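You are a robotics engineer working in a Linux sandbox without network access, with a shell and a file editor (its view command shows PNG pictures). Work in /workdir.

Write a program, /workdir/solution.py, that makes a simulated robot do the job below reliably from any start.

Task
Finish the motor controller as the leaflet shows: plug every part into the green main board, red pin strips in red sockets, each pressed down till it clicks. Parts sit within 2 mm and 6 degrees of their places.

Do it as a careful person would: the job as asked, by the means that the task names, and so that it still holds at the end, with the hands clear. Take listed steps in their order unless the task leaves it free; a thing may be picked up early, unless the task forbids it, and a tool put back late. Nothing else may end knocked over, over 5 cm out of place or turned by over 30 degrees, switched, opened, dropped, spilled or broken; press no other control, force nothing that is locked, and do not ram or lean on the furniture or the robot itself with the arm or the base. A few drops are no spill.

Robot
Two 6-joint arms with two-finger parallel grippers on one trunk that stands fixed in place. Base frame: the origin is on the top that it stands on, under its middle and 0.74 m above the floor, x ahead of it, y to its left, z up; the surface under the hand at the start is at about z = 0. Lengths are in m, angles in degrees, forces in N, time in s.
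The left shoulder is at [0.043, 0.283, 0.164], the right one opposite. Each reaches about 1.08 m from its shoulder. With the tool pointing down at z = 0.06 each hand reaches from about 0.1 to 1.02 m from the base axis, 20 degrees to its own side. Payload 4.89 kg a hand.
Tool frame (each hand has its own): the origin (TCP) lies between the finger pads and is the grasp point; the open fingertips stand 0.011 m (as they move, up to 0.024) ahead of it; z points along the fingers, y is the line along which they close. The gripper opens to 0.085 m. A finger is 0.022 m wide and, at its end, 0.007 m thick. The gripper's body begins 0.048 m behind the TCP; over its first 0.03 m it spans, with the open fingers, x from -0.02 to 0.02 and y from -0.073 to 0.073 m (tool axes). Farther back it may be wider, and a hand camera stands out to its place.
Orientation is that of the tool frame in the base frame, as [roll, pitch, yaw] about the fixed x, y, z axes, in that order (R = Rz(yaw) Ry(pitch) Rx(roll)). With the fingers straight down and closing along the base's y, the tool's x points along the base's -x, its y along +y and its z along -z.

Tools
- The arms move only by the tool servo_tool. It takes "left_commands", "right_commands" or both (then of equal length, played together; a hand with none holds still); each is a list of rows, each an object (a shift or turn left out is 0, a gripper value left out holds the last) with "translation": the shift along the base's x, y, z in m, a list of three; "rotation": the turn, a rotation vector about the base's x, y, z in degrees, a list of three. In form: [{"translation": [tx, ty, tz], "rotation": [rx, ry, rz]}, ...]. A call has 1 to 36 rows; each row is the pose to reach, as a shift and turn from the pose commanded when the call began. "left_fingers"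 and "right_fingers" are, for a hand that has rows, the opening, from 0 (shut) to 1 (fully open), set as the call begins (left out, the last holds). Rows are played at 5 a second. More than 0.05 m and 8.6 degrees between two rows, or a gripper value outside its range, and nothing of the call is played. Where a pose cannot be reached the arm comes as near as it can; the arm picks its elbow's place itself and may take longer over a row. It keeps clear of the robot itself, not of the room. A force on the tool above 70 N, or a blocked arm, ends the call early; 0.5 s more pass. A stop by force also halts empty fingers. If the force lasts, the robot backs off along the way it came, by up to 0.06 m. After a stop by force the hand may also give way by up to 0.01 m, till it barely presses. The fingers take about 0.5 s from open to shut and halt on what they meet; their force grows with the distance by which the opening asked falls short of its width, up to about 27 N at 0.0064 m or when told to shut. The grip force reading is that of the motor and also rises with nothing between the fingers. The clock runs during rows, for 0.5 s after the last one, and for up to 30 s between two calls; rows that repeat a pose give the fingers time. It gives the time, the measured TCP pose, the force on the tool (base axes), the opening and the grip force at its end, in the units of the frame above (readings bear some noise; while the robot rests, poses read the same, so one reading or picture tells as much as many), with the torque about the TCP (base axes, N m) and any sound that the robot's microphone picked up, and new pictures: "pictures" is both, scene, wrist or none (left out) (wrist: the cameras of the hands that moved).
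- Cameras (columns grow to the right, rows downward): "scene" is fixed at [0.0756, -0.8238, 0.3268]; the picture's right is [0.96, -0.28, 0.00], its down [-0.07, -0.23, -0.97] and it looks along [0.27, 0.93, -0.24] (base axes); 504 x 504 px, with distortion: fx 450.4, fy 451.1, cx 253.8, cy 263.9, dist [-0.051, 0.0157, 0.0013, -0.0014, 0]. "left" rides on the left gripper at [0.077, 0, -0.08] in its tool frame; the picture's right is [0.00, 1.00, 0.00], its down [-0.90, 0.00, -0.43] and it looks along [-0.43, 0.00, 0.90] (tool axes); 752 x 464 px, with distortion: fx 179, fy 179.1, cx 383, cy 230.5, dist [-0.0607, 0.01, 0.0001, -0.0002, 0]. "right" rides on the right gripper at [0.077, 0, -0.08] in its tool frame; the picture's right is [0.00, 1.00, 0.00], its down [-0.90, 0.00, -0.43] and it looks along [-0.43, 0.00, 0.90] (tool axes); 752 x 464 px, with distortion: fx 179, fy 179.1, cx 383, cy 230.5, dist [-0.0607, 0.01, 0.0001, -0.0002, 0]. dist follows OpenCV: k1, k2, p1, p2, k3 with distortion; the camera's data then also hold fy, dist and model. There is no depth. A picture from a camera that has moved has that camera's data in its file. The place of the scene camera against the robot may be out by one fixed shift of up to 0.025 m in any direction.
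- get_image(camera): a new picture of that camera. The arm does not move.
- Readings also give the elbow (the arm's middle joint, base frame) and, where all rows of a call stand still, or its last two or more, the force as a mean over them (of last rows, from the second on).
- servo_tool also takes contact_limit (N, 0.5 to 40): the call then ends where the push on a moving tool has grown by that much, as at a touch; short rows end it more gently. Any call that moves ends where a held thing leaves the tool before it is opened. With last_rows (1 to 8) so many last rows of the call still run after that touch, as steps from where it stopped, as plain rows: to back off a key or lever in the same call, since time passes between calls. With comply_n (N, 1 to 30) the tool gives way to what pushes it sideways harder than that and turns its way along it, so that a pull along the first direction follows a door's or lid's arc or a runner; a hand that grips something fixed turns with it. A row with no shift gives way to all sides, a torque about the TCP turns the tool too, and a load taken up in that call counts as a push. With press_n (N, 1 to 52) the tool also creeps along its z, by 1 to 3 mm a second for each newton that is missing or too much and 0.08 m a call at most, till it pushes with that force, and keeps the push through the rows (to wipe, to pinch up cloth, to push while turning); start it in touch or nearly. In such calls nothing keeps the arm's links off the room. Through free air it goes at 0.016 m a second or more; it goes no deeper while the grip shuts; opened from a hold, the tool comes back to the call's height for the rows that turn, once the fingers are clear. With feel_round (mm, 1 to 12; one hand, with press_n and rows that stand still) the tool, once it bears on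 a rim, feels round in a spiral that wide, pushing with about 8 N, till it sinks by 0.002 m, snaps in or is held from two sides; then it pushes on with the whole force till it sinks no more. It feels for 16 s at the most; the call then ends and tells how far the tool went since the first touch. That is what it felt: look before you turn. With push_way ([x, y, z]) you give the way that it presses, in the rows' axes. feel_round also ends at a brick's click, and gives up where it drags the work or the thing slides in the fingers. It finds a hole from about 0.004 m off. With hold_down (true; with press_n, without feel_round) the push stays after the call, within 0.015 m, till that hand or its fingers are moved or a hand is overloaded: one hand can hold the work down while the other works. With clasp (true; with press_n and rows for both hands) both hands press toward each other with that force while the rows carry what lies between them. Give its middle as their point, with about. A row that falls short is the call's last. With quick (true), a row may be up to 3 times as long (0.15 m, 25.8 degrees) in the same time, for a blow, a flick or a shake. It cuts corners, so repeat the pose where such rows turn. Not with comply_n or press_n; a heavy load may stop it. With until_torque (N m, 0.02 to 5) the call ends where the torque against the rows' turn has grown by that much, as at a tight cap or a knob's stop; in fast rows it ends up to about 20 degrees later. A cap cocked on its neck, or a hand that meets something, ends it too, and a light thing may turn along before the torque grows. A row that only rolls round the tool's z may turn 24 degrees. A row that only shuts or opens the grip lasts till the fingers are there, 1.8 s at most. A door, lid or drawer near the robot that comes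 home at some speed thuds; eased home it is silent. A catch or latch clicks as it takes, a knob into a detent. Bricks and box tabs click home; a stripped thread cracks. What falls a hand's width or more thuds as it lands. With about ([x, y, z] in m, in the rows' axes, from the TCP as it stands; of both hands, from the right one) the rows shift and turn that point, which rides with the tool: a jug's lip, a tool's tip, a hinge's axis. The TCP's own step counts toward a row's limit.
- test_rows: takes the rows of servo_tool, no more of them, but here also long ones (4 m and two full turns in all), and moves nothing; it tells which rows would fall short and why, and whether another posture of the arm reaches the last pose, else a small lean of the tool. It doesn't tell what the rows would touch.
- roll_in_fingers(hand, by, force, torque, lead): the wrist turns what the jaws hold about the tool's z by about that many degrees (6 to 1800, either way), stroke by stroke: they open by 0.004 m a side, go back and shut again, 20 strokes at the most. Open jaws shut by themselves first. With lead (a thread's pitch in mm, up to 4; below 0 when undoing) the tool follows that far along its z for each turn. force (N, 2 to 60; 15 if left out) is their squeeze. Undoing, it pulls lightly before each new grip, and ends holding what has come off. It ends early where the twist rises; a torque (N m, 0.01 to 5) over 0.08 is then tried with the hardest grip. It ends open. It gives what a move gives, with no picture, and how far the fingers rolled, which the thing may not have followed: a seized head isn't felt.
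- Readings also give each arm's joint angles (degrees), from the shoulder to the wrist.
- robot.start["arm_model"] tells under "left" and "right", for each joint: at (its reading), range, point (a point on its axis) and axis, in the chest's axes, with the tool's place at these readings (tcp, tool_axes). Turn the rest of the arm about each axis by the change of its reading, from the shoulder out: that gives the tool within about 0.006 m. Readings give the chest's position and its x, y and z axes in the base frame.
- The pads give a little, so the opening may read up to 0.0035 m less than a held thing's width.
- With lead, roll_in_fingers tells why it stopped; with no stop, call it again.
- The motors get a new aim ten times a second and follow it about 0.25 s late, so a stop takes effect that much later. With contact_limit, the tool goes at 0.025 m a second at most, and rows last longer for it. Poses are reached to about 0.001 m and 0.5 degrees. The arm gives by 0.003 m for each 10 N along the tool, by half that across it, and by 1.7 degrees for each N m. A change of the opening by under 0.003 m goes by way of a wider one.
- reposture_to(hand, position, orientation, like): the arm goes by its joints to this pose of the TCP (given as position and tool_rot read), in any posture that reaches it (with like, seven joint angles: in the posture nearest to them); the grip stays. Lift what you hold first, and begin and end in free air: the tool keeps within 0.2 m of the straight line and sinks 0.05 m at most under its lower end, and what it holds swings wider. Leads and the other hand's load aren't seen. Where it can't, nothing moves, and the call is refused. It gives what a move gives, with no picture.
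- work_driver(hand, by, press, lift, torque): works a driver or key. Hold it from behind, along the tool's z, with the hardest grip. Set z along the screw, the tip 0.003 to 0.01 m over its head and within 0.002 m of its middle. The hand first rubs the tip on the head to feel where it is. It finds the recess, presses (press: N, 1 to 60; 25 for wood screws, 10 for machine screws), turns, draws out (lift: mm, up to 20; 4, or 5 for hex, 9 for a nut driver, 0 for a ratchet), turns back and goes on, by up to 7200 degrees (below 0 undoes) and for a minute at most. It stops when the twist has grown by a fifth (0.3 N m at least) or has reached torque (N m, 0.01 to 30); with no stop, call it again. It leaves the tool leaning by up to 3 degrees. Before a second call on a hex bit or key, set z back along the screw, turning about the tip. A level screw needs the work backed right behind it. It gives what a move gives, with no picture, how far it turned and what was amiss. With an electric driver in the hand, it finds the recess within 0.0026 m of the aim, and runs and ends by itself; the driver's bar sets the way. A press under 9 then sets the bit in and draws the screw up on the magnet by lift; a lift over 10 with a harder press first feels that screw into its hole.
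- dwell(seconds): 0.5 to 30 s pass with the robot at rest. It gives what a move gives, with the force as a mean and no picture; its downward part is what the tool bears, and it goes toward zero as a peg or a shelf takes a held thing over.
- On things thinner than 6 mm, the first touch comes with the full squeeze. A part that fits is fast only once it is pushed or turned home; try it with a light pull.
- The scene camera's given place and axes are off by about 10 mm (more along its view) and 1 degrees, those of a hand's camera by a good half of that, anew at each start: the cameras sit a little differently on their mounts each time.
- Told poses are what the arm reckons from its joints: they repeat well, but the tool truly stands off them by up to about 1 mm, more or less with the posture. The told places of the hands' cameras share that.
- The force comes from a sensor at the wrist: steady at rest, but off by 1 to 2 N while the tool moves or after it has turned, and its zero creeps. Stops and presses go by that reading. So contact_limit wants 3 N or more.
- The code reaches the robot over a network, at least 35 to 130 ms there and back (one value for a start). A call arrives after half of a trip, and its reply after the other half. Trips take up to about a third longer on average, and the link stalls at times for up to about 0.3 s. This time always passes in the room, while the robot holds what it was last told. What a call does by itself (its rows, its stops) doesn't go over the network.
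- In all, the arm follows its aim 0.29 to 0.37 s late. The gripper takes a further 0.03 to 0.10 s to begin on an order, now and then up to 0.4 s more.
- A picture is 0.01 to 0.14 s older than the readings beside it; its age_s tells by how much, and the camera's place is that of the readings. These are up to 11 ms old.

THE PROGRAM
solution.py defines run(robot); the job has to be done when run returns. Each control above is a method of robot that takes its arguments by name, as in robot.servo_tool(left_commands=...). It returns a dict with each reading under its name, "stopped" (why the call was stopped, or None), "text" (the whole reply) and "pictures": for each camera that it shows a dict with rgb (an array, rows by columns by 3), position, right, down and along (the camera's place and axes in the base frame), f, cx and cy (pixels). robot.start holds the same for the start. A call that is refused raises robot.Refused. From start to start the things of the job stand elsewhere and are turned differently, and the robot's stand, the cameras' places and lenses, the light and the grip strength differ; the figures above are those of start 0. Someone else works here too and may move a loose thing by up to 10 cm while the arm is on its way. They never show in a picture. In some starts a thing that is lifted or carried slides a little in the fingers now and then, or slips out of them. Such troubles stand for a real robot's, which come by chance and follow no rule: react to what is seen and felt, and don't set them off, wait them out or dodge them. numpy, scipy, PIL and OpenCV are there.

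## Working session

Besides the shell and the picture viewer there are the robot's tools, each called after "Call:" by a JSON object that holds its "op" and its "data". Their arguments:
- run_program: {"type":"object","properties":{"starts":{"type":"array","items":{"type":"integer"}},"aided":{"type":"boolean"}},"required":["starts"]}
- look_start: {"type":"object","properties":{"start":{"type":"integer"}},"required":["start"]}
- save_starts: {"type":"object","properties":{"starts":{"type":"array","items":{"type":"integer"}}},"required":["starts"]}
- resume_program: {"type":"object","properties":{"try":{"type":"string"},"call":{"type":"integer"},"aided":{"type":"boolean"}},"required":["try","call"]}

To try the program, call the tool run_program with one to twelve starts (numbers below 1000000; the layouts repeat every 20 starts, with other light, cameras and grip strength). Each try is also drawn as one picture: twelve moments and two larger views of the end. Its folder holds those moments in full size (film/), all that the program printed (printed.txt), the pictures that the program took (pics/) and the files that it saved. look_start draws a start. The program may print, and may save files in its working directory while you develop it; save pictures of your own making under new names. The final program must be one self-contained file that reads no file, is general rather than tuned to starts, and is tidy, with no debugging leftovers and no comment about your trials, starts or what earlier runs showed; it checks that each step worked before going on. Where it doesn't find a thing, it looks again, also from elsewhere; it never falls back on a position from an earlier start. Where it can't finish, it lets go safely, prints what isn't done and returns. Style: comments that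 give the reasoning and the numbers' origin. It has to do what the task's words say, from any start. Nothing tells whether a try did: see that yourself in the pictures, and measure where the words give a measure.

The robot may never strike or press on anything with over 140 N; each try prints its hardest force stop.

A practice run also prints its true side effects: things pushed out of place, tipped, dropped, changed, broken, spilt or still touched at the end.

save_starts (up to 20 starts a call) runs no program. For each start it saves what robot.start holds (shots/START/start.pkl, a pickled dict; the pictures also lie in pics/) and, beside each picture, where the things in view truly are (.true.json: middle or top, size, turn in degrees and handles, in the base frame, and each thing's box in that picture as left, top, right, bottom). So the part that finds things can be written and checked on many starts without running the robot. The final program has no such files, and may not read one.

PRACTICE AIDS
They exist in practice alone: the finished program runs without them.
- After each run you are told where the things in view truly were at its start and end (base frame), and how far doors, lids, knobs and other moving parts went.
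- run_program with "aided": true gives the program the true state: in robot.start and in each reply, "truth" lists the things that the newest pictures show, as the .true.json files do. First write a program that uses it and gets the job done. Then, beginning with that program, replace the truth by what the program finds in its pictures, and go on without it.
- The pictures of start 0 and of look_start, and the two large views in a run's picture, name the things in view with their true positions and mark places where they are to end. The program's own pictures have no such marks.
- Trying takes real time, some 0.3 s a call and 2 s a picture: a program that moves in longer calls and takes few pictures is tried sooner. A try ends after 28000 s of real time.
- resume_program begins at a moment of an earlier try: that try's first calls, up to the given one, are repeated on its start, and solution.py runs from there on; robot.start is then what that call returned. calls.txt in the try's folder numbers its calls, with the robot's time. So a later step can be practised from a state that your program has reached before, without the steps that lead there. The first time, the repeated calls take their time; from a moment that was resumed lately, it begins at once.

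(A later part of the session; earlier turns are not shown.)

```bash
cd /workdir/runs/003_start0; ls . pics film; head -c 3500 printed.txt; cat calls.txt | cut -c1-200| head
```

```text
.:
calls.txt
film
film.png
out.pkl
pics
printed.txt
solution.py

film:
00_0s.png
01_7s.png
02_7s.png
03_12s.png
04_12s.png
05_18s.png
06_18s.png
07_24s.png
08_24s.png
09_32s.png
10_32s.png
11_32s.png

pics:
000_left.json
000_left.png
000_right.json
000_right.png
000_scene.json
000_scene.png
003_left.json
003_left.png
005_left.json
005_left.png
006_left.json
006_left.png
007_left.json
007_left.png
009_left.json
009_left.png
010_left.json
010_left.png
011_left.json
011_left.png
013_left.json
013_left.png
014_left.json
014_left.png
015_left.json
015_left.png
016_left.json
016_left.png
018_left.json
018_left.png
019_left.json
019_left.png
020_left.json
020_left.png
/workdir/runs/003_start0 ['.link', 'solution.py', 'printed.txt', 'pics'] ['Refused', 'start']
time: 2.3
left_position: [0.563, 0.2217, 0.2483]
left_tool_rot: [180.0, 0.0, -180.0]
left_force: [-0.2, -0.1, -0.1]
left_ft_torque: [0.02, -0.01, 0.01]
left_opening: 0.0851
left_gripper_force: 0.0
left_joint angles: [7.1, 5.9, 0.0, 98.3, 104.2, 90.0, 7.2]
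left_elbow: [0.1019, 0.408, 0.587]
right_position: [0.4494, -0.45, 0.3002]
right_tool_rot: [179.9, 0.0, 180.0]
right_force: [-0.4, 0.5, 0.3]
right_ft_torque: [-0.07, -0.04, 0.0]
right_opening: 0.0851
right_gripper_force: 0.0
right_joint angles: [-24.5, -17.0, 0.0, 111.1, 94.1, 89.9, -24.5]
right_elbow: [-0.0502, -0.362, 0.57]
right joints allow a turn about the tool's z of: [200.0, -150.0]
chest position: [0.0, 0.0, 0.1641]
chest axes: [[1.0, -0.0001, 0.0], [0.0001, 1.0, 0.0], [0.0, 0.0, 1.0]]
time: 4.2
left_position: [0.3999, 0.2204, 0.2497]
left_tool_rot: [180.0, 0.1, -179.9]
left_force: [-0.3, -0.1, -0.1]
left_ft_torque: [0.0, -0.03, 0.0]
left_opening: 0.0851
left_gripper_force: 0.1
left_joint angles: [10.6, -15.4, 0.0, 117.5, 102.1, 90.0, 10.6]
left_elbow: [-0.0519, 0.434, 0.5739]
right_position: [0.4496, -0.4497, 0.3002]
right_tool_rot: [-180.0, 0.0, 180.0]
right_force: [-0.2, 0.0, 0.3]
right_ft_torque: [0.01, -0.02, -0.01]
right_opening: 0.0851
right_gripper_force: 0.1
right_joint angles: [-24.4, -17.0, 0.0, 111.1, 94.1, 90.0, -24.5]
right_elbow: [-0.05, -0.3619, 0.5711]
left joints allow a turn about the tool's z of: [180.0, -160.0]
chest position: [0.0, 0.0, 0.1641]
chest axes: [[1.0, 0.0001, 0.0], [-0.0001, 1.0, 0.0], [0.0, 0.0, 1.0]]
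time: 6.6
left_position: [0.3594, -0.0203, 0.2499]
left_tool_rot: [180.0, 0.0, -180.0]
left_force: [-0.2, 0.4, -0.1]
left_ft_torque: [-0.06, -0.01, 0.0]
left_opening: 0.0851
left_gripper_force: 0.1
left_joint angles: [41.2, 4.8, 0.0, 99.3, 104.1, 90.0, 41.3]
left_elbow: [0.0821, 0.391, 0.588]
right_position: [0.4496, -0.45, 0.3002]
right_tool_rot: [-180.0, 0.0, 180.0]
right_force: [-0.2, -0.2, -0.1]
right_ft_torque: [0.04, -0.03, 0.0]
right_opening: 0.0851
right_gripper_force: 0.0
right_joint angles: [-24.5, -17.0, 0.0, 111.1, 94.1, 90.0, -24.5]
right_elbow: [-0.05, -0.3619, 0.5711]
left joints allow a turn about the tool's z of: [210.0, -130.0]
chest position: [0.0, 0.0, 0.1641]
chest axes: [[1.0, -0.0001, 0.0], [0.0001, 1.0, 0.0], [0.0, 0.0, 1.0]]
time: 8.3
left_position: [0.4595, -0.0196, 0.1309]
left_tool_rot: [-179.9, 29.7, -179.9]
left_force: [0.2, 0.8, -0.5]
left_ft_torque: [-0.15, 0.01, -0.15]
left_opening: 0.0851
left_gripper_force: 0.2
left_joint angles: [42.6, 17.1, 0.0, 116.0, 155.9, 109.6, 38.7]
left_elbow: [0.147, 0.3301, 0.5702]
right_position: [0.4497, -0.4498, 0.3002]
right_tool_rot: [-180.0, 0.0, 180.0]
right_force: [-0.1, -0.1, -0.1]
right_ft_torque: [0.01, 0.0, 0.0]
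right_opening: 0.0851
right_gripper_force: 0.0
right_joint angles: [-24.4, -17.0, 0.0, 111.1, 94.1, 90.0, -24.5]
right_elbow: [-0.05, -0.3619, 0.5711]
left joints allow a turn about the tool's z of: [210.0, -130.0]
chest position: [0.0, 0.0, 0.1641]
chest axes: [[1.0, 0.0, 0.0], [0.0, 1.0, 0.0], [0.0, 0.0, 1.0]]
time: 9.9
left_position: [0.5098, -0.1203, 0.1094]
left_tool_rot: [179.9, 20.1, 179.8]
left_force: [0.1, 0.8, 0.0]
left_ft_torque: [-0.13, 0.04, -0.1]
left_opening: 0.0851
left_gripper_force: 0.1
left_joint angles: [44.0, 30.7, 0.0, 93.2, 138.6, 103.8, 42.1]
left_elbow: [0.2111, 0.2642, 0.5302]
right_position: [0.4496, -0.45, 0.3002]
right_tool_rot: [-180.0, 0.0, 11 2.3 s servo_tool
2 4.2 s servo_tool
3 6.6 s servo_tool
4 8.3 s servo_tool
5 9.9 s servo_tool
6 11.8 s servo_tool
7 13.3 s servo_tool
8 15.3 s servo_tool
9 17.8 s servo_tool
10 19.4 s servo_tool
```

View /workdir/runs/003_start0/film.png

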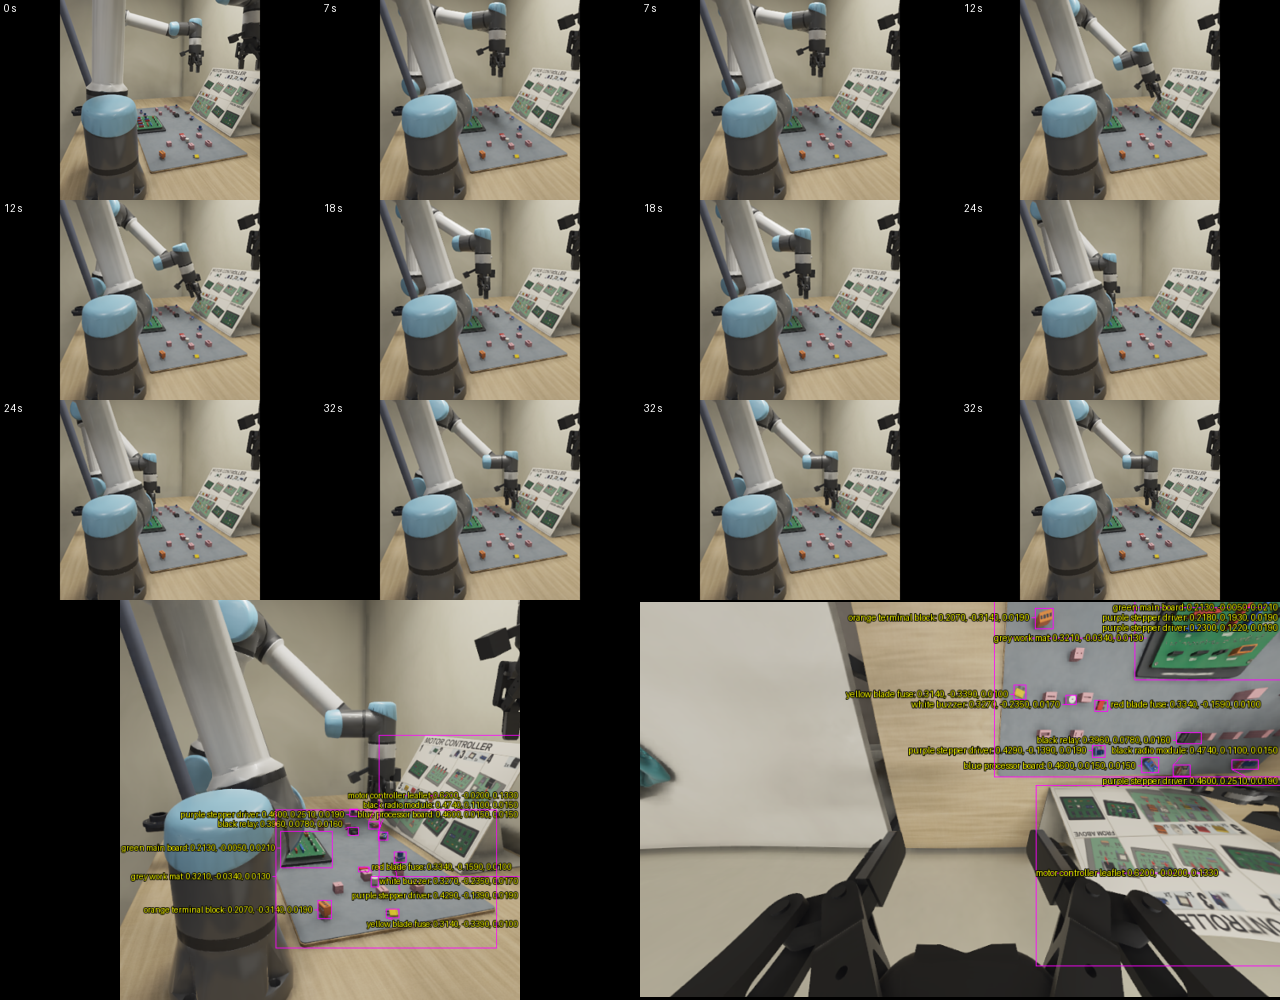

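```bash
cd /workdir; cat > dev/geo.py <<'E'
import numpy as np, cv2, pickle
from scipy.spatial.transform import Rotation as Rot
def axes(p): return np.array([p['right'],p['down'],p['along']],float)
def project(p,X):
    X=np.asarray(X,float); c=(X-np.array(p['position']))@axes(p).T
    z=np.maximum(c[...,2],1e-4); x=c[...,0]/z;y=c[...,1]/z
    k1,k2,p1,p2,k3=p['dist'];r2=x*x+y*y;g=1+r2*(k1+r2*(k2+r2*k3))
    xd=x*g+2*p1*x*y+p2*(r2+2*x*x);yd=y*g+p1*(r2+2*y*y)+2*p2*x*y
    return np.stack([xd*p['f']+p['cx'],yd*p['fy']+p['cy']],-1)
def plane(p,o,u,v,w,h,res):
    a=(np.arange(w)-w/2+.5)*res;b=(np.arange(h)-h/2+.5)*res
    X=np.array(o)+a[None,:,None]*np.array(u)+b[:,None,None]*np.array(v)
    q=project(p,X).astype(np.float32)
    return cv2.remap(p['rgb'],q[...,0],q[...,1],cv2.INTER_CUBIC)
def save(n,im): cv2.imwrite(n,np.ascontiguousarray(im[...,::-1]))
E
cat > /tmp/a.py <<'E'
import sys;sys.path.insert(0,'/workdir/dev')
from geo import *
o=pickle.load(open('runs/003_start0/out.pkl','rb'));P=[x['pictures']['left'] for x in o]
save('/tmp/a.png',np.vstack([np.hstack([P[i]['rgb'][::-1,::-1] for i in r]) for r in ((4,5),(3,2))]))
save('/tmp/b.png',np.vstack([np.hstack([P[i]['rgb'] for i in r]) for r in ((6,7),(10,11),(12,13))]))
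E
python3 /tmp/a.py
```

```text
(no output)
```

View /tmp/a.png

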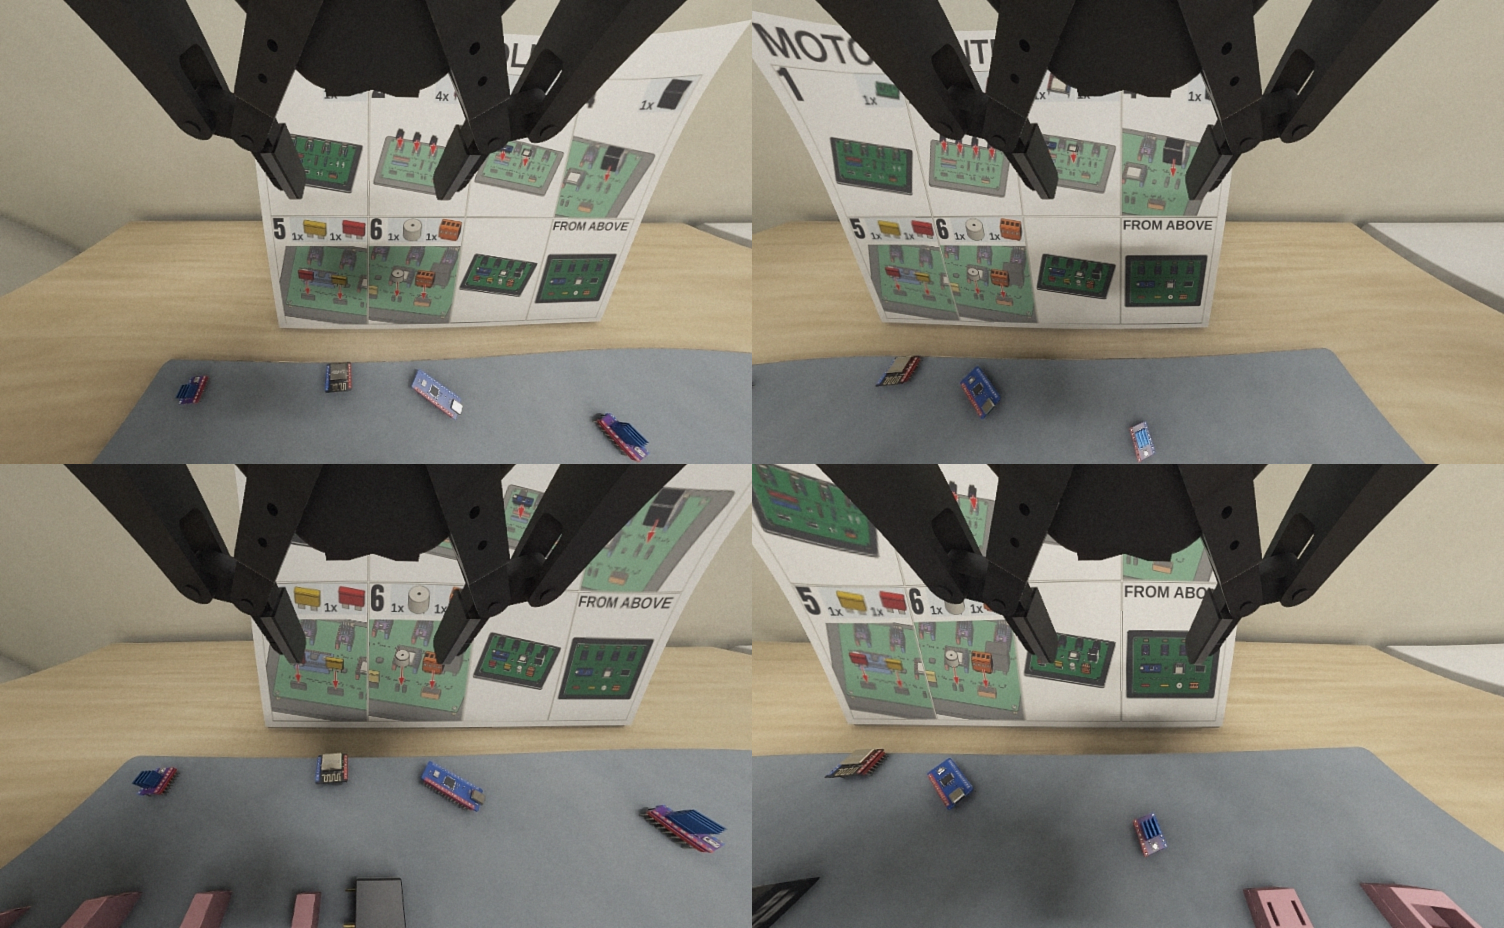

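View /tmp/b.png

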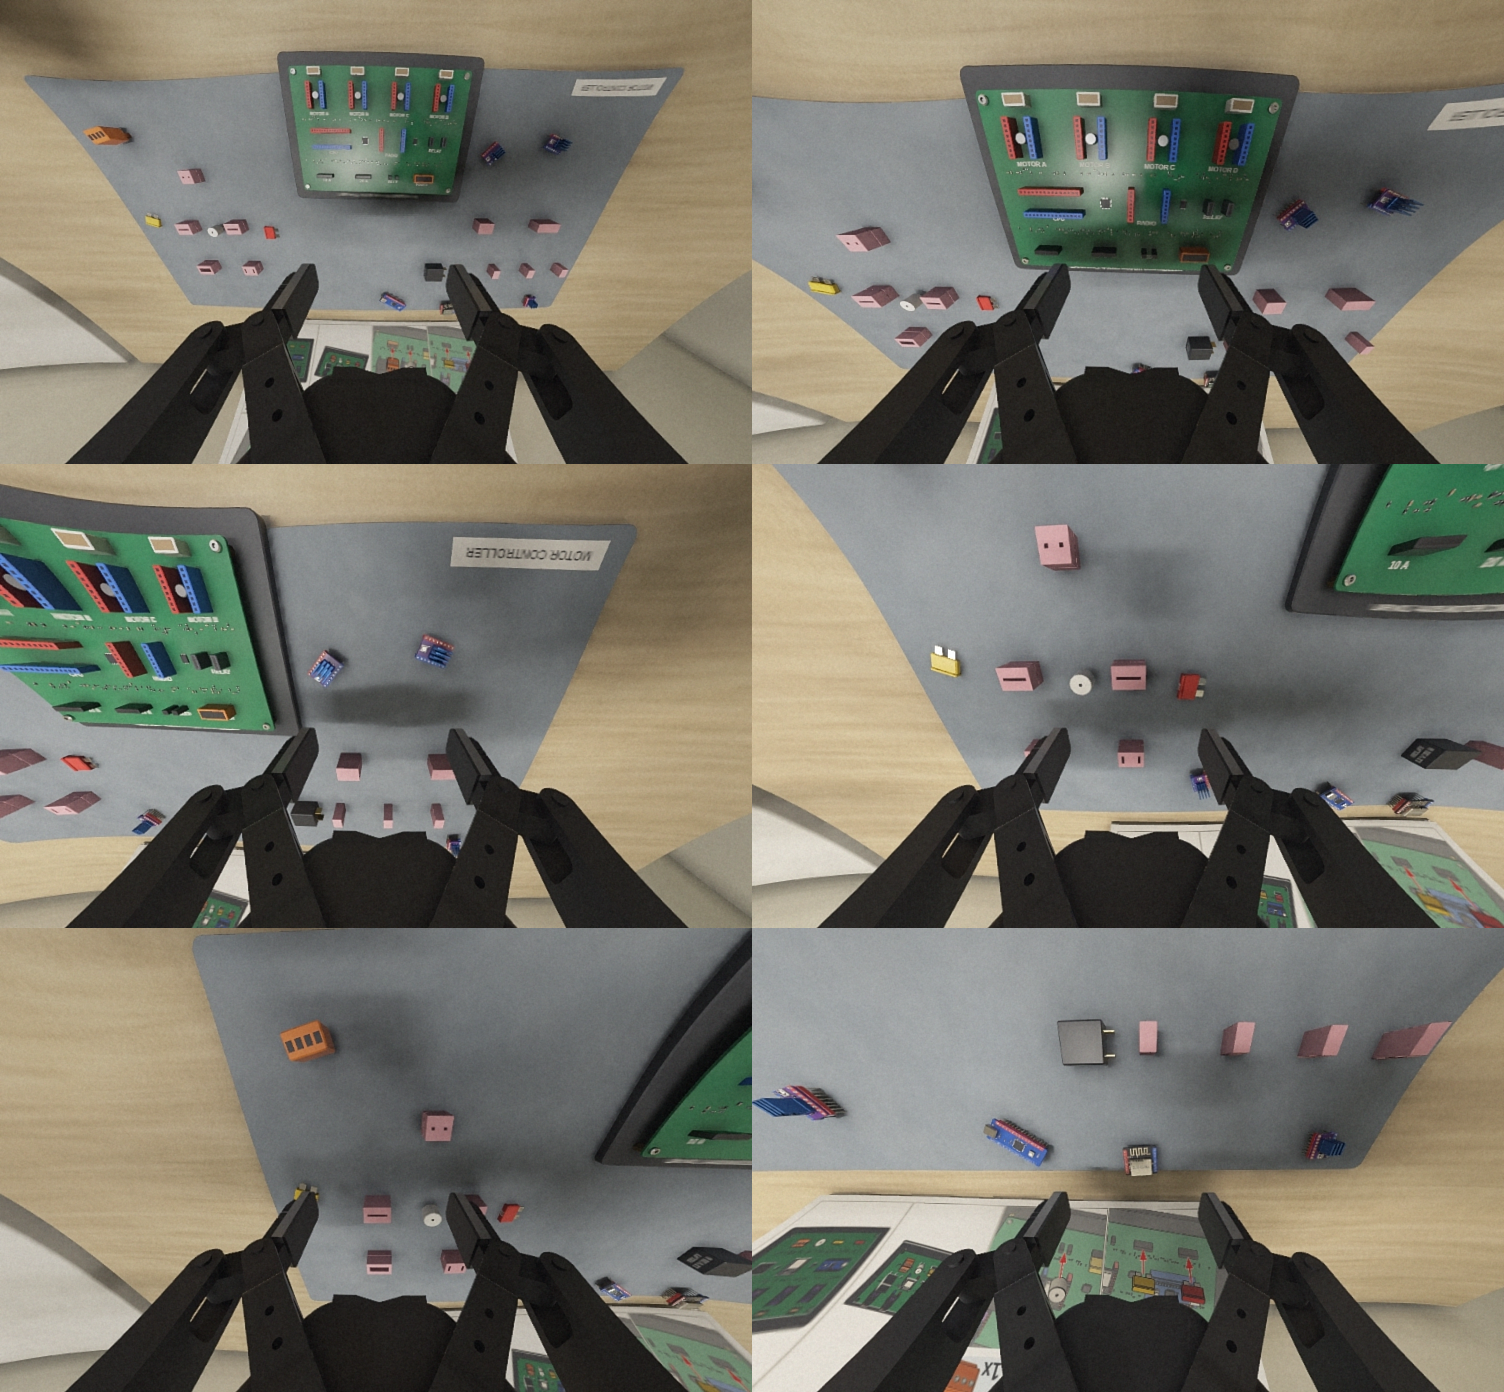

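```bash
cd /workdir; cat > /tmp/a.py <<'E'
import sys;sys.path.insert(0,'/workdir/dev')
from geo import *
o=pickle.load(open('runs/003_start0/out.pkl','rb'));P=[x['pictures']['left'] for x in o]
best=[]
for x0 in np.arange(.51,.545,.002):
  for a in range(52,72,1):
    s=np.array([np.cos(np.radians(a)),0,np.sin(np.radians(a))])
    I=[plane(P[i],np.array([x0,-.02,0])+s*.06,[0,-1,0],-s,200,50,.002).astype(float) for i in (4,5,1)]
    best.append((np.minimum(np.abs(I[0]-I[1]),40).mean()+np.minimum(np.abs(I[0]-I[2]),40).mean(),x0,a))
print(sorted(best)[:5])
E
python3 /tmp/a.py
cat > dev/arm.py <<'E'
import numpy as np, pickle
from scipy.spatial.transform import Rotation as Rot
def rpy(r): return Rot.from_euler('xyz', r, degrees=True).as_matrix()
DOWN=np.diag([-1.,1,-1])
def Rz(a): return Rot.from_euler('z',a,degrees=True).as_matrix()
def Ry(a): return Rot.from_euler('y',a,degrees=True).as_matrix()
def Rx(a): return Rot.from_euler('x',a,degrees=True).as_matrix()
KNOWN=('time','left_','right_','chest','left joints','right joints')
class A:
    def __init__(s,robot,h):
        s.r=robot;s.h=h;s.p=np.array(robot.start[h+'_position']);s.R=rpy(robot.start[h+'_tool_rot'])
    def go(s,p=None,R=None,f=None,step=.04,hold=1,tag='',**k):
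        p=s.p if p is None else np.array(p,float);R=s.R if R is None else R
        d=p-s.p;rv=Rot.from_matrix(R@s.R.T).as_rotvec(degrees=True)
        n=max(1,int(np.ceil(max(np.linalg.norm(d)/step,np.linalg.norm(rv)/8))))
        rows=[dict(translation=(d*i/n).tolist(),rotation=(rv*i/n).tolist()) for i in list(range(1,n+1))+[n]*hold]
        if f is not None:k[s.h+'_fingers']=f/.085
        o=s.r.servo_tool(**{s.h+'_commands':rows},**k);s.p=p;s.R=R;h=s.h
        print(tag,h[0],o['time'],'cmd',(p*1e3).round(1),'err',((o[h+'_position']-p)*1e3).round(1),Rot.from_matrix(rpy(o[h+'_tool_rot'])@R.T).as_rotvec(degrees=True).round(1),'F',o[h+'_force'],'op',o[h+'_opening'],o[h+'_gripper_force'],o['stopped'] or '',[l for l in o['text'].split('\n') if not l.startswith(KNOWN)] or '')
        if o['stopped'] or 'press_n' in k: s.p=np.array(o[h+'_position'])
        return o
def thing(o,n,i=0): return [t for t in o['truth'] if n in t['name']][i]
E
cat > solution.py <<'E'
import sys;sys.path.insert(0,'/workdir/dev')
from arm import *
def run(robot):
    L=A(robot,'left');R=A(robot,'right')
    out={}
    def shot(n,arm,p,Rm,**k):
        out[n]=arm.go(p,Rm,pictures='wrist',hold=3,tag=n,**k);pickle.dump(out,open('out.pkl','wb'))
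    CAM=np.array([.077,0,-.08])
    R.go([.45,-.45,.3],DOWN)
    L.go([.4,.22,.25],DOWN)
    a=62;s=np.array([np.cos(np.radians(a)),0,np.sin(np.radians(a))]);n=np.array([-s[2],0,s[0]])
    # camera beside the tool, near the leaflet
    Rm=Ry(-a)@Rz(-90)@Ry(-25)@DOWN
    L.go([.4,.1,.25],Rm)
    for i,(y,up) in enumerate([(.13,.085),(.03,.085),(-.07,.07),(-.17,.07),(-.17,.19),(-.07,.19),(.03,.19)]):
        c=np.array([.524,y+.02,0])+s*up+n*.072
        shot(f'leaf{i}',L,c-Rm@CAM,Rm)
    L.go([.4,.1,.25],Rm);L.go([.3,0,.15],DOWN)
    for i,(x,y,yaw,t,z) in enumerate([(.19,0,0,0,.14),(.18,-.05,0,-25,.095),(.18,.05,0,-25,.095),(.23,.04,0,-25,.09),(.23,-.04,0,-25,.09),(.2,.03,-60,0,.14),(.2,.04,-120,0,.14),(.27,0,-170,0,.14),(.29,.04,-170,-35,.08),(.29,-.04,-170,-35,.08),(.22,.11,-90,-35,.08),(.14,0,0,-35,.08),(.2,-.03,60,0,.14),(.22,-.12,90,-35,.08),(.22,-.03,110,15,.2)]):
        Rm=Rz(yaw)@Ry(t)@DOWN
        shot(f'board{i}',L,np.array([x,y,z])-Rm@CAM,Rm)
    L.go([.36,-.05,.06],DOWN)
    for f in (.085,.06,.04,.02,.01,0): shot(f'fing{f}',L,None,None,f=f)
E
```

```text
[(np.float64(43.0213), np.float64(0.52), 59), (np.float64(43.09563333333334), np.float64(0.52), 60), (np.float64(43.11976666666666), np.float64(0.522), 61), (np.float64(43.1989), np.float64(0.518), 58), (np.float64(43.37086666666667), np.float64(0.522), 60)]
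```

```bash
cd /workdir; sed -i 's/a=62;/a=60;/' solution.py
```

```text
(no output)
```

Call:
{"op": "run_program", "data": {"starts": [0], "aided": true}}

```text
start 0: the program ran to its end; ended at 81 s after 34 calls; force stops 0; side effects: none; picture: runs/004_start0/film.png
truly, at the start (base frame, m): green main board middle [0.213, -0.005, 0.021], turned 88.0 degrees; purple stepper driver middle [0.218, 0.193, 0.019], turned -19.0 degrees; purple stepper driver middle [0.23, 0.122, 0.019], turned 49.0 degrees; purple stepper driver middle [0.46, 0.251, 0.019], turned 95.0 degrees; purple stepper driver middle [0.429, -0.139, 0.019], turned -72.0 degrees; blue processor board middle [0.46, 0.015, 0.015], turned 55.0 degrees; black radio module middle [0.474, 0.11, 0.015], turned 95.0 degrees; black relay middle [0.396, 0.078, 0.016], turned -180.0 degrees; red blade fuse middle [0.334, -0.159, 0.01], turned -4.0 degrees; yellow blade fuse middle [0.314, -0.339, 0.01], turned 71.0 degrees; orange terminal block middle [0.207, -0.314, 0.019], turned -76.0 degrees; white buzzer middle [0.327, -0.235, 0.017], turned 93.0 degrees; motor controller leaflet middle [0.62, -0.02, 0.133], turned -90.0 degrees; grey work mat middle [0.321, -0.034, 0.013], turned -89.0 degrees
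truly, at the end (base frame, m): green main board middle [0.213, -0.005, 0.021], turned 88.0 degrees; purple stepper driver middle [0.23, 0.122, 0.019], turned 49.0 degrees; purple stepper driver middle [0.46, 0.251, 0.019], turned 95.0 degrees; purple stepper driver middle [0.429, -0.139, 0.019], turned -72.0 degrees; blue processor board middle [0.46, 0.015, 0.015], turned 55.0 degrees; black radio module middle [0.474, 0.11, 0.015], turned 95.0 degrees; black relay middle [0.396, 0.078, 0.016], turned -180.0 degrees; red blade fuse middle [0.334, -0.159, 0.01], turned -4.0 degrees; yellow blade fuse middle [0.314, -0.339, 0.01], turned 71.0 degrees; orange terminal block middle [0.207, -0.314, 0.019], turned -76.0 degrees; white buzzer middle [0.327, -0.235, 0.017], turned 93.0 degrees; grey work mat middle [0.321, -0.034, 0.013], turned -89.0 degrees; motor controller leaflet middle [0.62, -0.02, 0.133], turned -90.0 degrees
err [ 0.1 -0.6  0.3] [-0.1  0.2  0. ] F [-0.3, 0.8, 0.3] op 0.0851 0.0  
board0 l 30.6 cmd [267.   0.  60.] err [-0.4  0.2  0.2] [-0.1  0.2 -0.1] F [0.0, 0.3, 0.5] op 0.0851 0.2  
board1 l 32.8 cmd [283.6 -50.   55. ] err [-0.1  0.   0.1] [ 0.1  0.1 -0.1] F [-0.1, 0.8, -0.4] op 0.0851 0.1  
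board2 l 34.7 cmd [283.6  50.   55. ] err [-0.5 -0.3 -0.4] [ 0.   0.1 -0.1] F [0.3, -0.3, -0.7] op 0.0851 0.0  
board3 l 36.5 cmd [333.6  40.   50. ] err [-0.2  0.5  0.2] [ 0.   0.1 -0.1] F [0.2, 0.3, -0.4] op 0.0851 0.1  
board4 l 38.2 cmd [333.6 -40.   50. ] err [-0.4  0.7 -0.3] [ 0.1  0.1 -0.1] F [0.1, 0.7, 0.2] op 0.0851 0.1  
board5 l 41.4 cmd [238.5 -36.7  60. ] err [-0.4  0.3 -0. ] [ 0.2  0.  -0.1] F [-2.1, 2.5, -0.9] op 0.0851 0.1  
board6 l 44.3 cmd [161.5 -26.7  60. ] err [ 0.1  0.3 -0. ] [ 0.2 -0.1  0.2] F [-3.7, 4.5, -2.2] op 0.0851 0.0  
board7 l 47.1 cmd [194.2 -13.4  60. ] err [-0.3  0.4 -0. ] [-0.   0.1  0. ] F [-5.4, 4.9, -2.2] op 0.0851 0.1  
board8 l 49.5 cmd [182.7  21.1  58.6] err [-0.2 -0.4  0.2] [ 0.1 -0.1 -0.1] F [-5.5, 4.6, -0.6] op 0.0851 0.0  
board9 l 51.2 cmd [182.7 -58.9  58.6] err [-0.7  0.2 -0.2] [ 0.1 -0.1 -0.1] F [-5.1, 5.0, -0.8] op 0.0851 0.1  
board10 l 54.8 cmd [220.    1.   58.6] err [-0.1  0.6  0.2] [-0.1  0.2 -0.1] F [-3.2, 3.5, -1.1] op 0.0851 0.0  
board11 l 58.5 cmd [249.    0.   58.6] err [-0.1 -0.4  0.7] [-0.1 -0.1  0. ] F [0.3, 0.5, -0.7] op 0.0851 0.1  
board12 l 61.7 cmd [238.5  36.7  60. ] err [-0.1  0.3 -0.1] [ 0.1 -0.   0. ] F [1.9, -2.5, 1.9] op 0.0851 0.1  
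board13 l 64.2 cmd [220.  -11.   58.6] err [-0.1  0.5  0.5] [ 0.  -0.   0.2] F [3.6, -3.0, 0.2] op 0.0851 0.1  
board14 l 67.0 cmd [201.6  20.4 102.8] err [0.1 0.1 0.4] [0.2 0.1 0.1] F [3.1, -3.9, 2.8] op 0.0851 0.0  
 l 70.8 cmd [360. -50.  60.] err [-0.2  0.6  0.3] [-0.2 -0.   0.2] F [-1.1, 0.2, -0.3] op 0.0851 0.0  
fing0.085 l 72.3 cmd [360. -50.  60.] err [-0.2  0.7  0.3] [-0.2 -0.   0.2] F [-1.0, 0.4, 0.1] op 0.0851 0.0  
fing0.06 l 74.0 cmd [360. -50.  60.] err [-0.2  0.7  0.3] [-0.2 -0.   0.2] F [-0.9, 0.6, 0.1] op 0.0605 0.0  
fing0.04 l 75.8 cmd [360. -50.  60.] err [-0.2  0.7  0.3] [-0.2 -0.   0.2] F [-0.8, 0.4, 0.4] op 0.0403 0.2  
fing0.02 l 77.6 cmd [360. -50.  60.] err [-0.2  0.7  0.2] [-0.2 -0.   0.2] F [-0.9, 0.6, 0.4] op 0.0204 0.1  
fing0.01 l 79.1 cmd [360. -50.  60.] err [-0.2  0.7  0.2] [-0.2 -0.   0.2] F [-0.9, 0.5, -0.1] op 0.0104 0.1  
fing0 l 80.9 cmd [360. -50.  60.] err [-0.2  0.7  0.2] [-0.2 -0.   0.2] F [-0.6, 0.7, 0.2] op 0.0 20.1
```

```bash
cd /workdir; cat > /tmp/a.py <<'E'
import sys;sys.path.insert(0,'/workdir/dev')
from geo import *
o=pickle.load(open('runs/004_start0/out.pkl','rb'));P={k:x['pictures']['left'] for k,x in o.items()}
a=60;s=np.array([np.cos(np.radians(a)),0,np.sin(np.radians(a))])
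I=[plane(P[f'leaf{i}'],np.array([.524,y,0])+s*up,[0,-1,0],-s,500,450,.00023) for i,(y,up) in enumerate([(.13,.075),(.03,.075),(-.07,.06),(-.17,.06),(-.17,.19),(-.07,.19)])]
save('/tmp/a.png',np.vstack([np.hstack(I[:3]),np.hstack(I[3:])]))
save('/tmp/b.png',np.vstack([np.hstack([P[f'board{i}']['rgb'][:330] for i in r]) for r in ((1,2),(8,9),(10,13))]))
E
python3 /tmp/a.py
```

```text
(no output)
```

View /tmp/a.png

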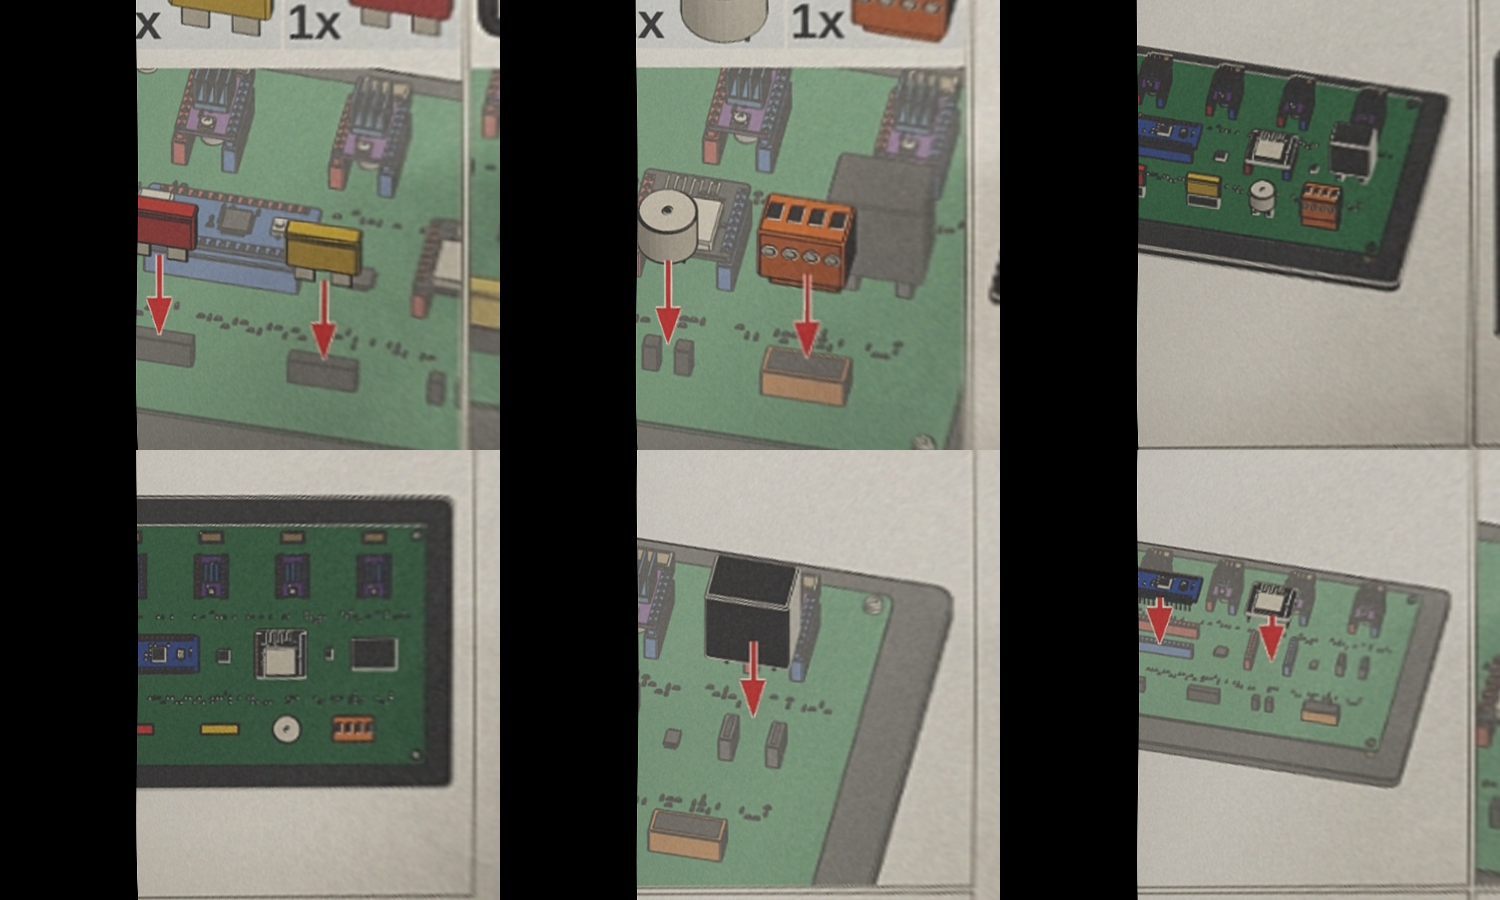

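View /tmp/b.png

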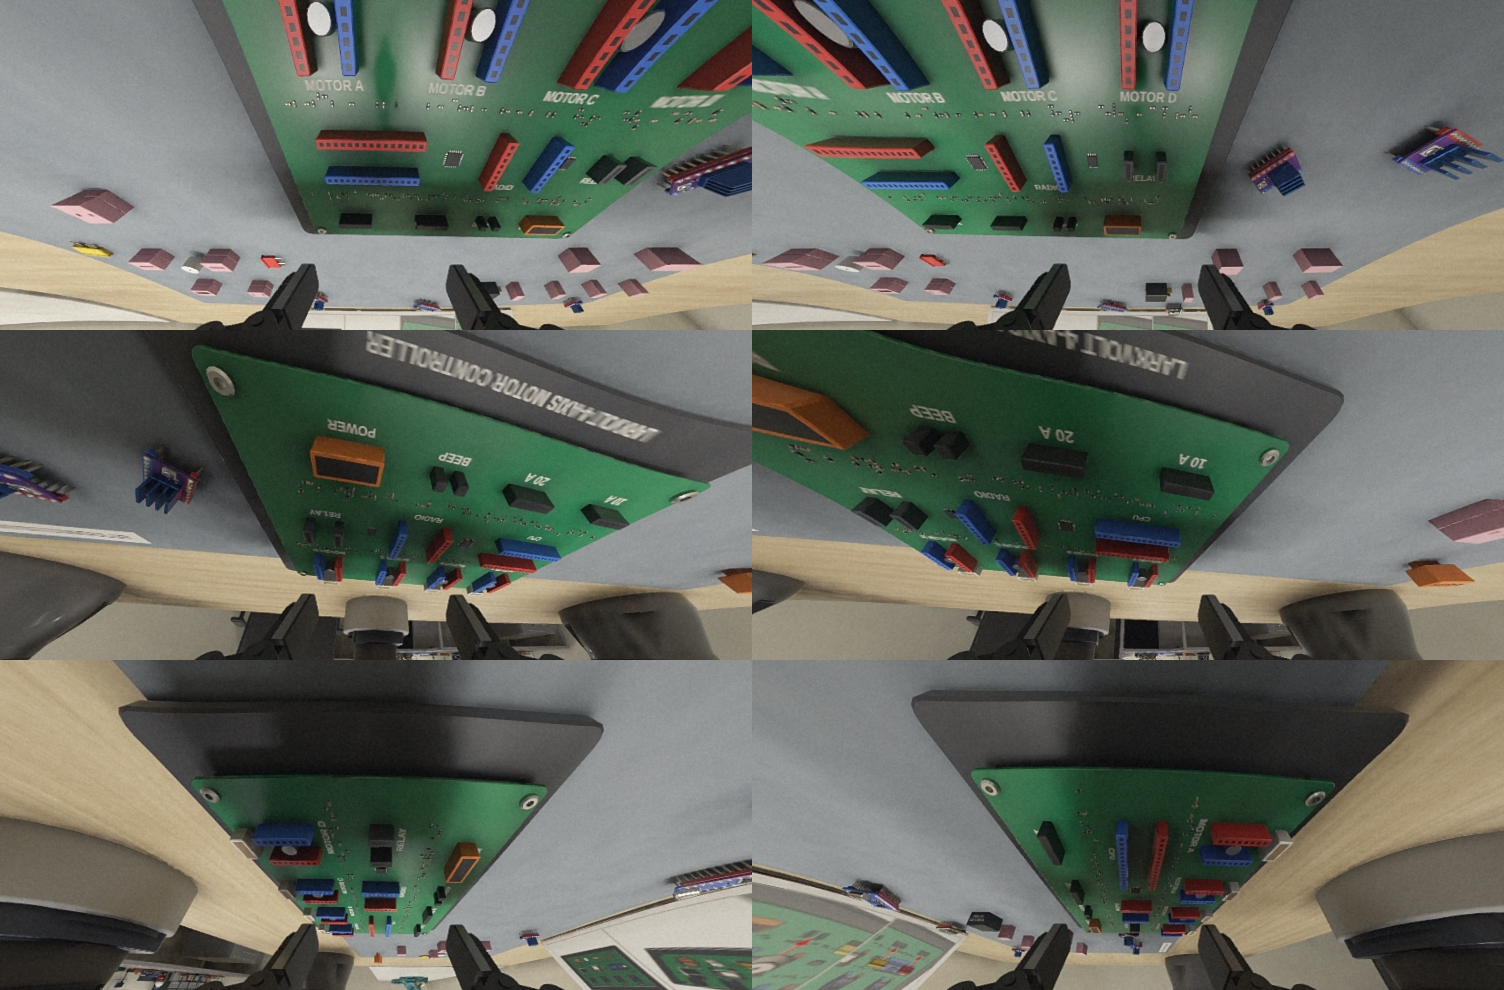

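```bash
cd /workdir; cat > solution.py <<'E'
import sys;sys.path.insert(0,'/workdir/dev')
from arm import *
def run(robot):
    L=A(robot,'left');R=A(robot,'right')
    out={};S=robot.start
    L.go([.4,.22,.25],DOWN)
    R.go([.4,-.3,.25],DOWN)
    RH=Rz(-90)@Ry(90)@DOWN
    R.go([.45,-.3,.2],RH)
    for n,i,dy,w,tip in [('driver',0,0,.03,.025),('processor',0,90,.06,.014),('radio',0,0,.04,.015),('relay',0,90,.04,.019),('red',0,90,.03,.009),('yellow',0,90,.03,.009),('terminal',0,90,.035,.026),('buzzer',0,0,.025,.021)]:
        t=thing(S,n,i);c=np.array(t['centre']);yaw=(t['yaw']+dy+90)%180-90
        Rm=Rz(yaw)@DOWN;g=np.array([c[0],c[1],tip+(.0218 if n=='processor' else .024)])
        R.go([.5,-.45,.3],RH)
        L.go([c[0],c[1],.09],Rm,f=w)
        out[n+'_pre']=L.go(g,step=.02,pictures='wrist');L.go(f=0,hold=3,tag=n)
        out[n+'_up']=L.go(g+[0,0,.06],pictures='wrist')
        L.go([.37,.06,.25],DOWN)
        R.go([.37,-.04,.15],RH)
        for k,(yw,z) in enumerate([(0,.25),(90,.25),(45,.275),(0,.225),(-90,.25),(-135,.225),(-180,.25)]):
            o=L.go([.37,-.12+(.045 if n=='processor' else .035),z],Rz(yw)@DOWN,hold=3)
            out[f'{n}{k}']=(o,robot.get_image(camera='right'))
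        L.go([.37,.06,.25],DOWN)
        R.go([.5,-.45,.3],RH)
        L.go(g+[0,0,.06],Rm);L.go(g+[0,0,.005]);L.go(g-[0,0,.005],step=.001,contact_limit=4,tag='down');L.go(f=w,hold=3);L.go(g+[0,0,.06])
        pickle.dump(out,open('out.pkl','wb'))
    L.go([.35,-.05,.09],DOWN,f=0);L.go([.35,-.05,.036])
    for z in np.arange(.034,.0285,-.001): L.go([.35,-.05,z],hold=3,tag='touch')
    L.go([.35,-.05,.15])
E
```

```text
(no output)
```

Call:
{"op": "run_program", "data": {"starts": [0], "aided": true}}

```text
start 0: the program ran to its end; ended at 451 s after 236 calls; force stops 0; side effects: none; picture: runs/005_start0/film.png
truly, at the start (base frame, m): green main board middle [0.213, -0.005, 0.021], turned 88.0 degrees; purple stepper driver middle [0.218, 0.193, 0.019], turned -19.0 degrees; purple stepper driver middle [0.23, 0.122, 0.019], turned 49.0 degrees; purple stepper driver middle [0.46, 0.251, 0.019], turned 95.0 degrees; purple stepper driver middle [0.429, -0.139, 0.019], turned -72.0 degrees; blue processor board middle [0.46, 0.015, 0.015], turned 55.0 degrees; black radio module middle [0.474, 0.11, 0.015], turned 95.0 degrees; black relay middle [0.396, 0.078, 0.016], turned -180.0 degrees; red blade fuse middle [0.334, -0.159, 0.01], turned -4.0 degrees; yellow blade fuse middle [0.314, -0.339, 0.01], turned 71.0 degrees; orange terminal block middle [0.207, -0.314, 0.019], turned -76.0 degrees; white buzzer middle [0.327, -0.235, 0.017], turned 93.0 degrees; motor controller leaflet middle [0.62, -0.02, 0.133], turned -90.0 degrees; grey work mat middle [0.321, -0.034, 0.013], turned -89.0 degrees
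truly, at the end (base frame, m): green main board middle [0.211, -0.007, 0.021], turned 88.0 degrees; purple stepper driver middle [0.46, 0.247, 0.019], turned 95.0 degrees; purple stepper driver middle [0.426, -0.142, 0.019], turned -72.0 degrees; blue processor board middle [0.422, 0.025, 0.015], turned 52.0 degrees; black radio module middle [0.472, 0.105, 0.015], turned 105.0 degrees; black relay middle [0.349, 0.055, 0.016], turned -79.0 degrees; red blade fuse middle [0.33, -0.155, 0.01], turned 6.0 degrees; yellow blade fuse middle [0.309, -0.341, 0.01], turned 70.0 degrees; orange terminal block middle [0.203, -0.315, 0.019], turned -76.0 degrees; white buzzer middle [0.168, -0.25, 0.015], turned -123.0 degrees; grey work mat middle [0.318, -0.037, 0.013], turned -90.0 degrees; motor controller leaflet middle [0.62, -0.02, 0.133], turned -90.0 degrees
.] F [-2.4, -1.1, 3.1] op 0.0851 0.0  
 l 397.9 cmd [370. -85. 250.] err [ 49.3 112.5 103.5] [ 1.2  0.  12.1] F [-0.9, 0.5, -0.3] op 0.0 21.7  
 l 401.8 cmd [370. -85. 250.] err [ 49.4 112.4 103.3] [ 0.1  1.3 11.9] F [2.5, -2.8, 1.7] op 0.0 21.8  
 l 404.4 cmd [370. -85. 275.] err [ 49.2 111.9 103.3] [ 0.8  0.8 12.1] F [1.5, -1.8, 0.6] op 0.0 21.9  
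 l 407.0 cmd [370. -85. 225.] err [ 49.  112.1 103.8] [ 1.3  0.1 12.2] F [-1.1, 0.4, 0.7] op 0.0 21.3  
 l 410.8 cmd [370. -85. 250.] err [ 49.  112.3 103.5] [ 0.1 -1.2 12.3] F [-3.9, 4.2, -2.6] op 0.0 21.3  
 l 413.5 cmd [370. -85. 225.] err [ 49.2 112.2 104.1] [-0.6 -0.8 12. ] F [-5.7, 5.1, -2.1] op 0.0 21.9  
 l 416.1 cmd [370. -85. 250.] err [ 49.1 112.1 104. ] [-1.1 -0.2 12.1] F [-5.6, 6.2, -2.9] op 0.0 21.4  
 l 421.7 cmd [370.  60. 250.] err [ 49.  112.3 103.7] [ 1.1  0.1 12.2] F [-0.2, 0.1, -0.4] op 0.0 21.7  
 r 425.0 cmd [ 500. -450.  300.] err [-1.8 -1.5 -2.9] [ 0.  -0.  -0.1] F [-2.2, -0.6, 2.7] op 0.0851 0.0  
 l 428.2 cmd [ 327. -235.  105.] err [ 48.7 112.2 103.6] [ 0.3 -1.2 12.3] F [-3.4, 4.5, -1.5] op 0.0 21.4  
 l 429.5 cmd [ 327. -235.   50.] err [ 48.9 112.1 103.4] [ 0.2 -1.1 12.4] F [-4.0, 3.7, -1.4] op 0.0 21.4  
down l 432.4 cmd [ 327. -235.   40.] err [ 49.  112.  103.9] [ 0.2 -1.2 12.4] F [-0.1, -0.4, -0.6] op 0.0 22.4  
 l 434.2 cmd [ 327. -235.   40.] err [ 49.  112.  103.9] [ 0.2 -1.2 12.4] F [-0.4, -0.2, -0.6] op 0.0249 0.0  
 l 435.5 cmd [ 327. -235.  105.] err [ 49.  112.2 103.8] [ 0.2 -1.2 12.4] F [-0.4, -0.1, -1.2] op 0.0249 0.1  
 l 438.7 cmd [350. -50.  90.] err [ 49.1 111.7 103.8] [ 1.   0.  12.3] F [3.1, -3.2, 1.0] op 0.0 21.6  
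 l 440.1 cmd [350. -50.  36.] err [ 49.  112.7 103.3] [ 1.   0.  12.2] F [3.5, -3.8, 1.4] op 0.0 21.3  
touch l 441.6 cmd [350. -50.  34.] err [ 48.9 112.7 103.6] [ 1.   0.  12.2] F [3.3, -3.4, 2.1] op 0.0 21.7  
touch l 443.1 cmd [350. -50.  33.] err [ 48.9 112.6 103.6] [ 1.   0.  12.2] F [3.5, -3.6, 1.6] op 0.0 21.7  
touch l 444.7 cmd [350. -50.  32.] err [ 48.8 112.6 103.4] [ 1.   0.  12.2] F [2.9, -3.1, 1.1] op 0.0 21.4  
touch l 446.2 cmd [350. -50.  31.] err [ 48.9 112.6 103.5] [ 1.   0.  12.2] F [3.2, -3.7, 1.1] op 0.0 21.3  
touch l 447.7 cmd [350. -50.  30.] err [ 48.8 112.7 103.4] [ 1.   0.  12.2] F [3.5, -3.2, 1.5] op 0.0 21.9  
touch l 449.3 cmd [350. -50.  29.] err [ 48.9 112.7 103.4] [ 1.   0.  12.2] F [3.4, -3.1, 1.3] op 0.0 21.3  
 l 451.0 cmd [350. -50. 150.] err [ 49.  112.6 103.6] [ 1.   0.  12.3] F [3.8, -3.2, 0.6] op 0.0 21.4
```

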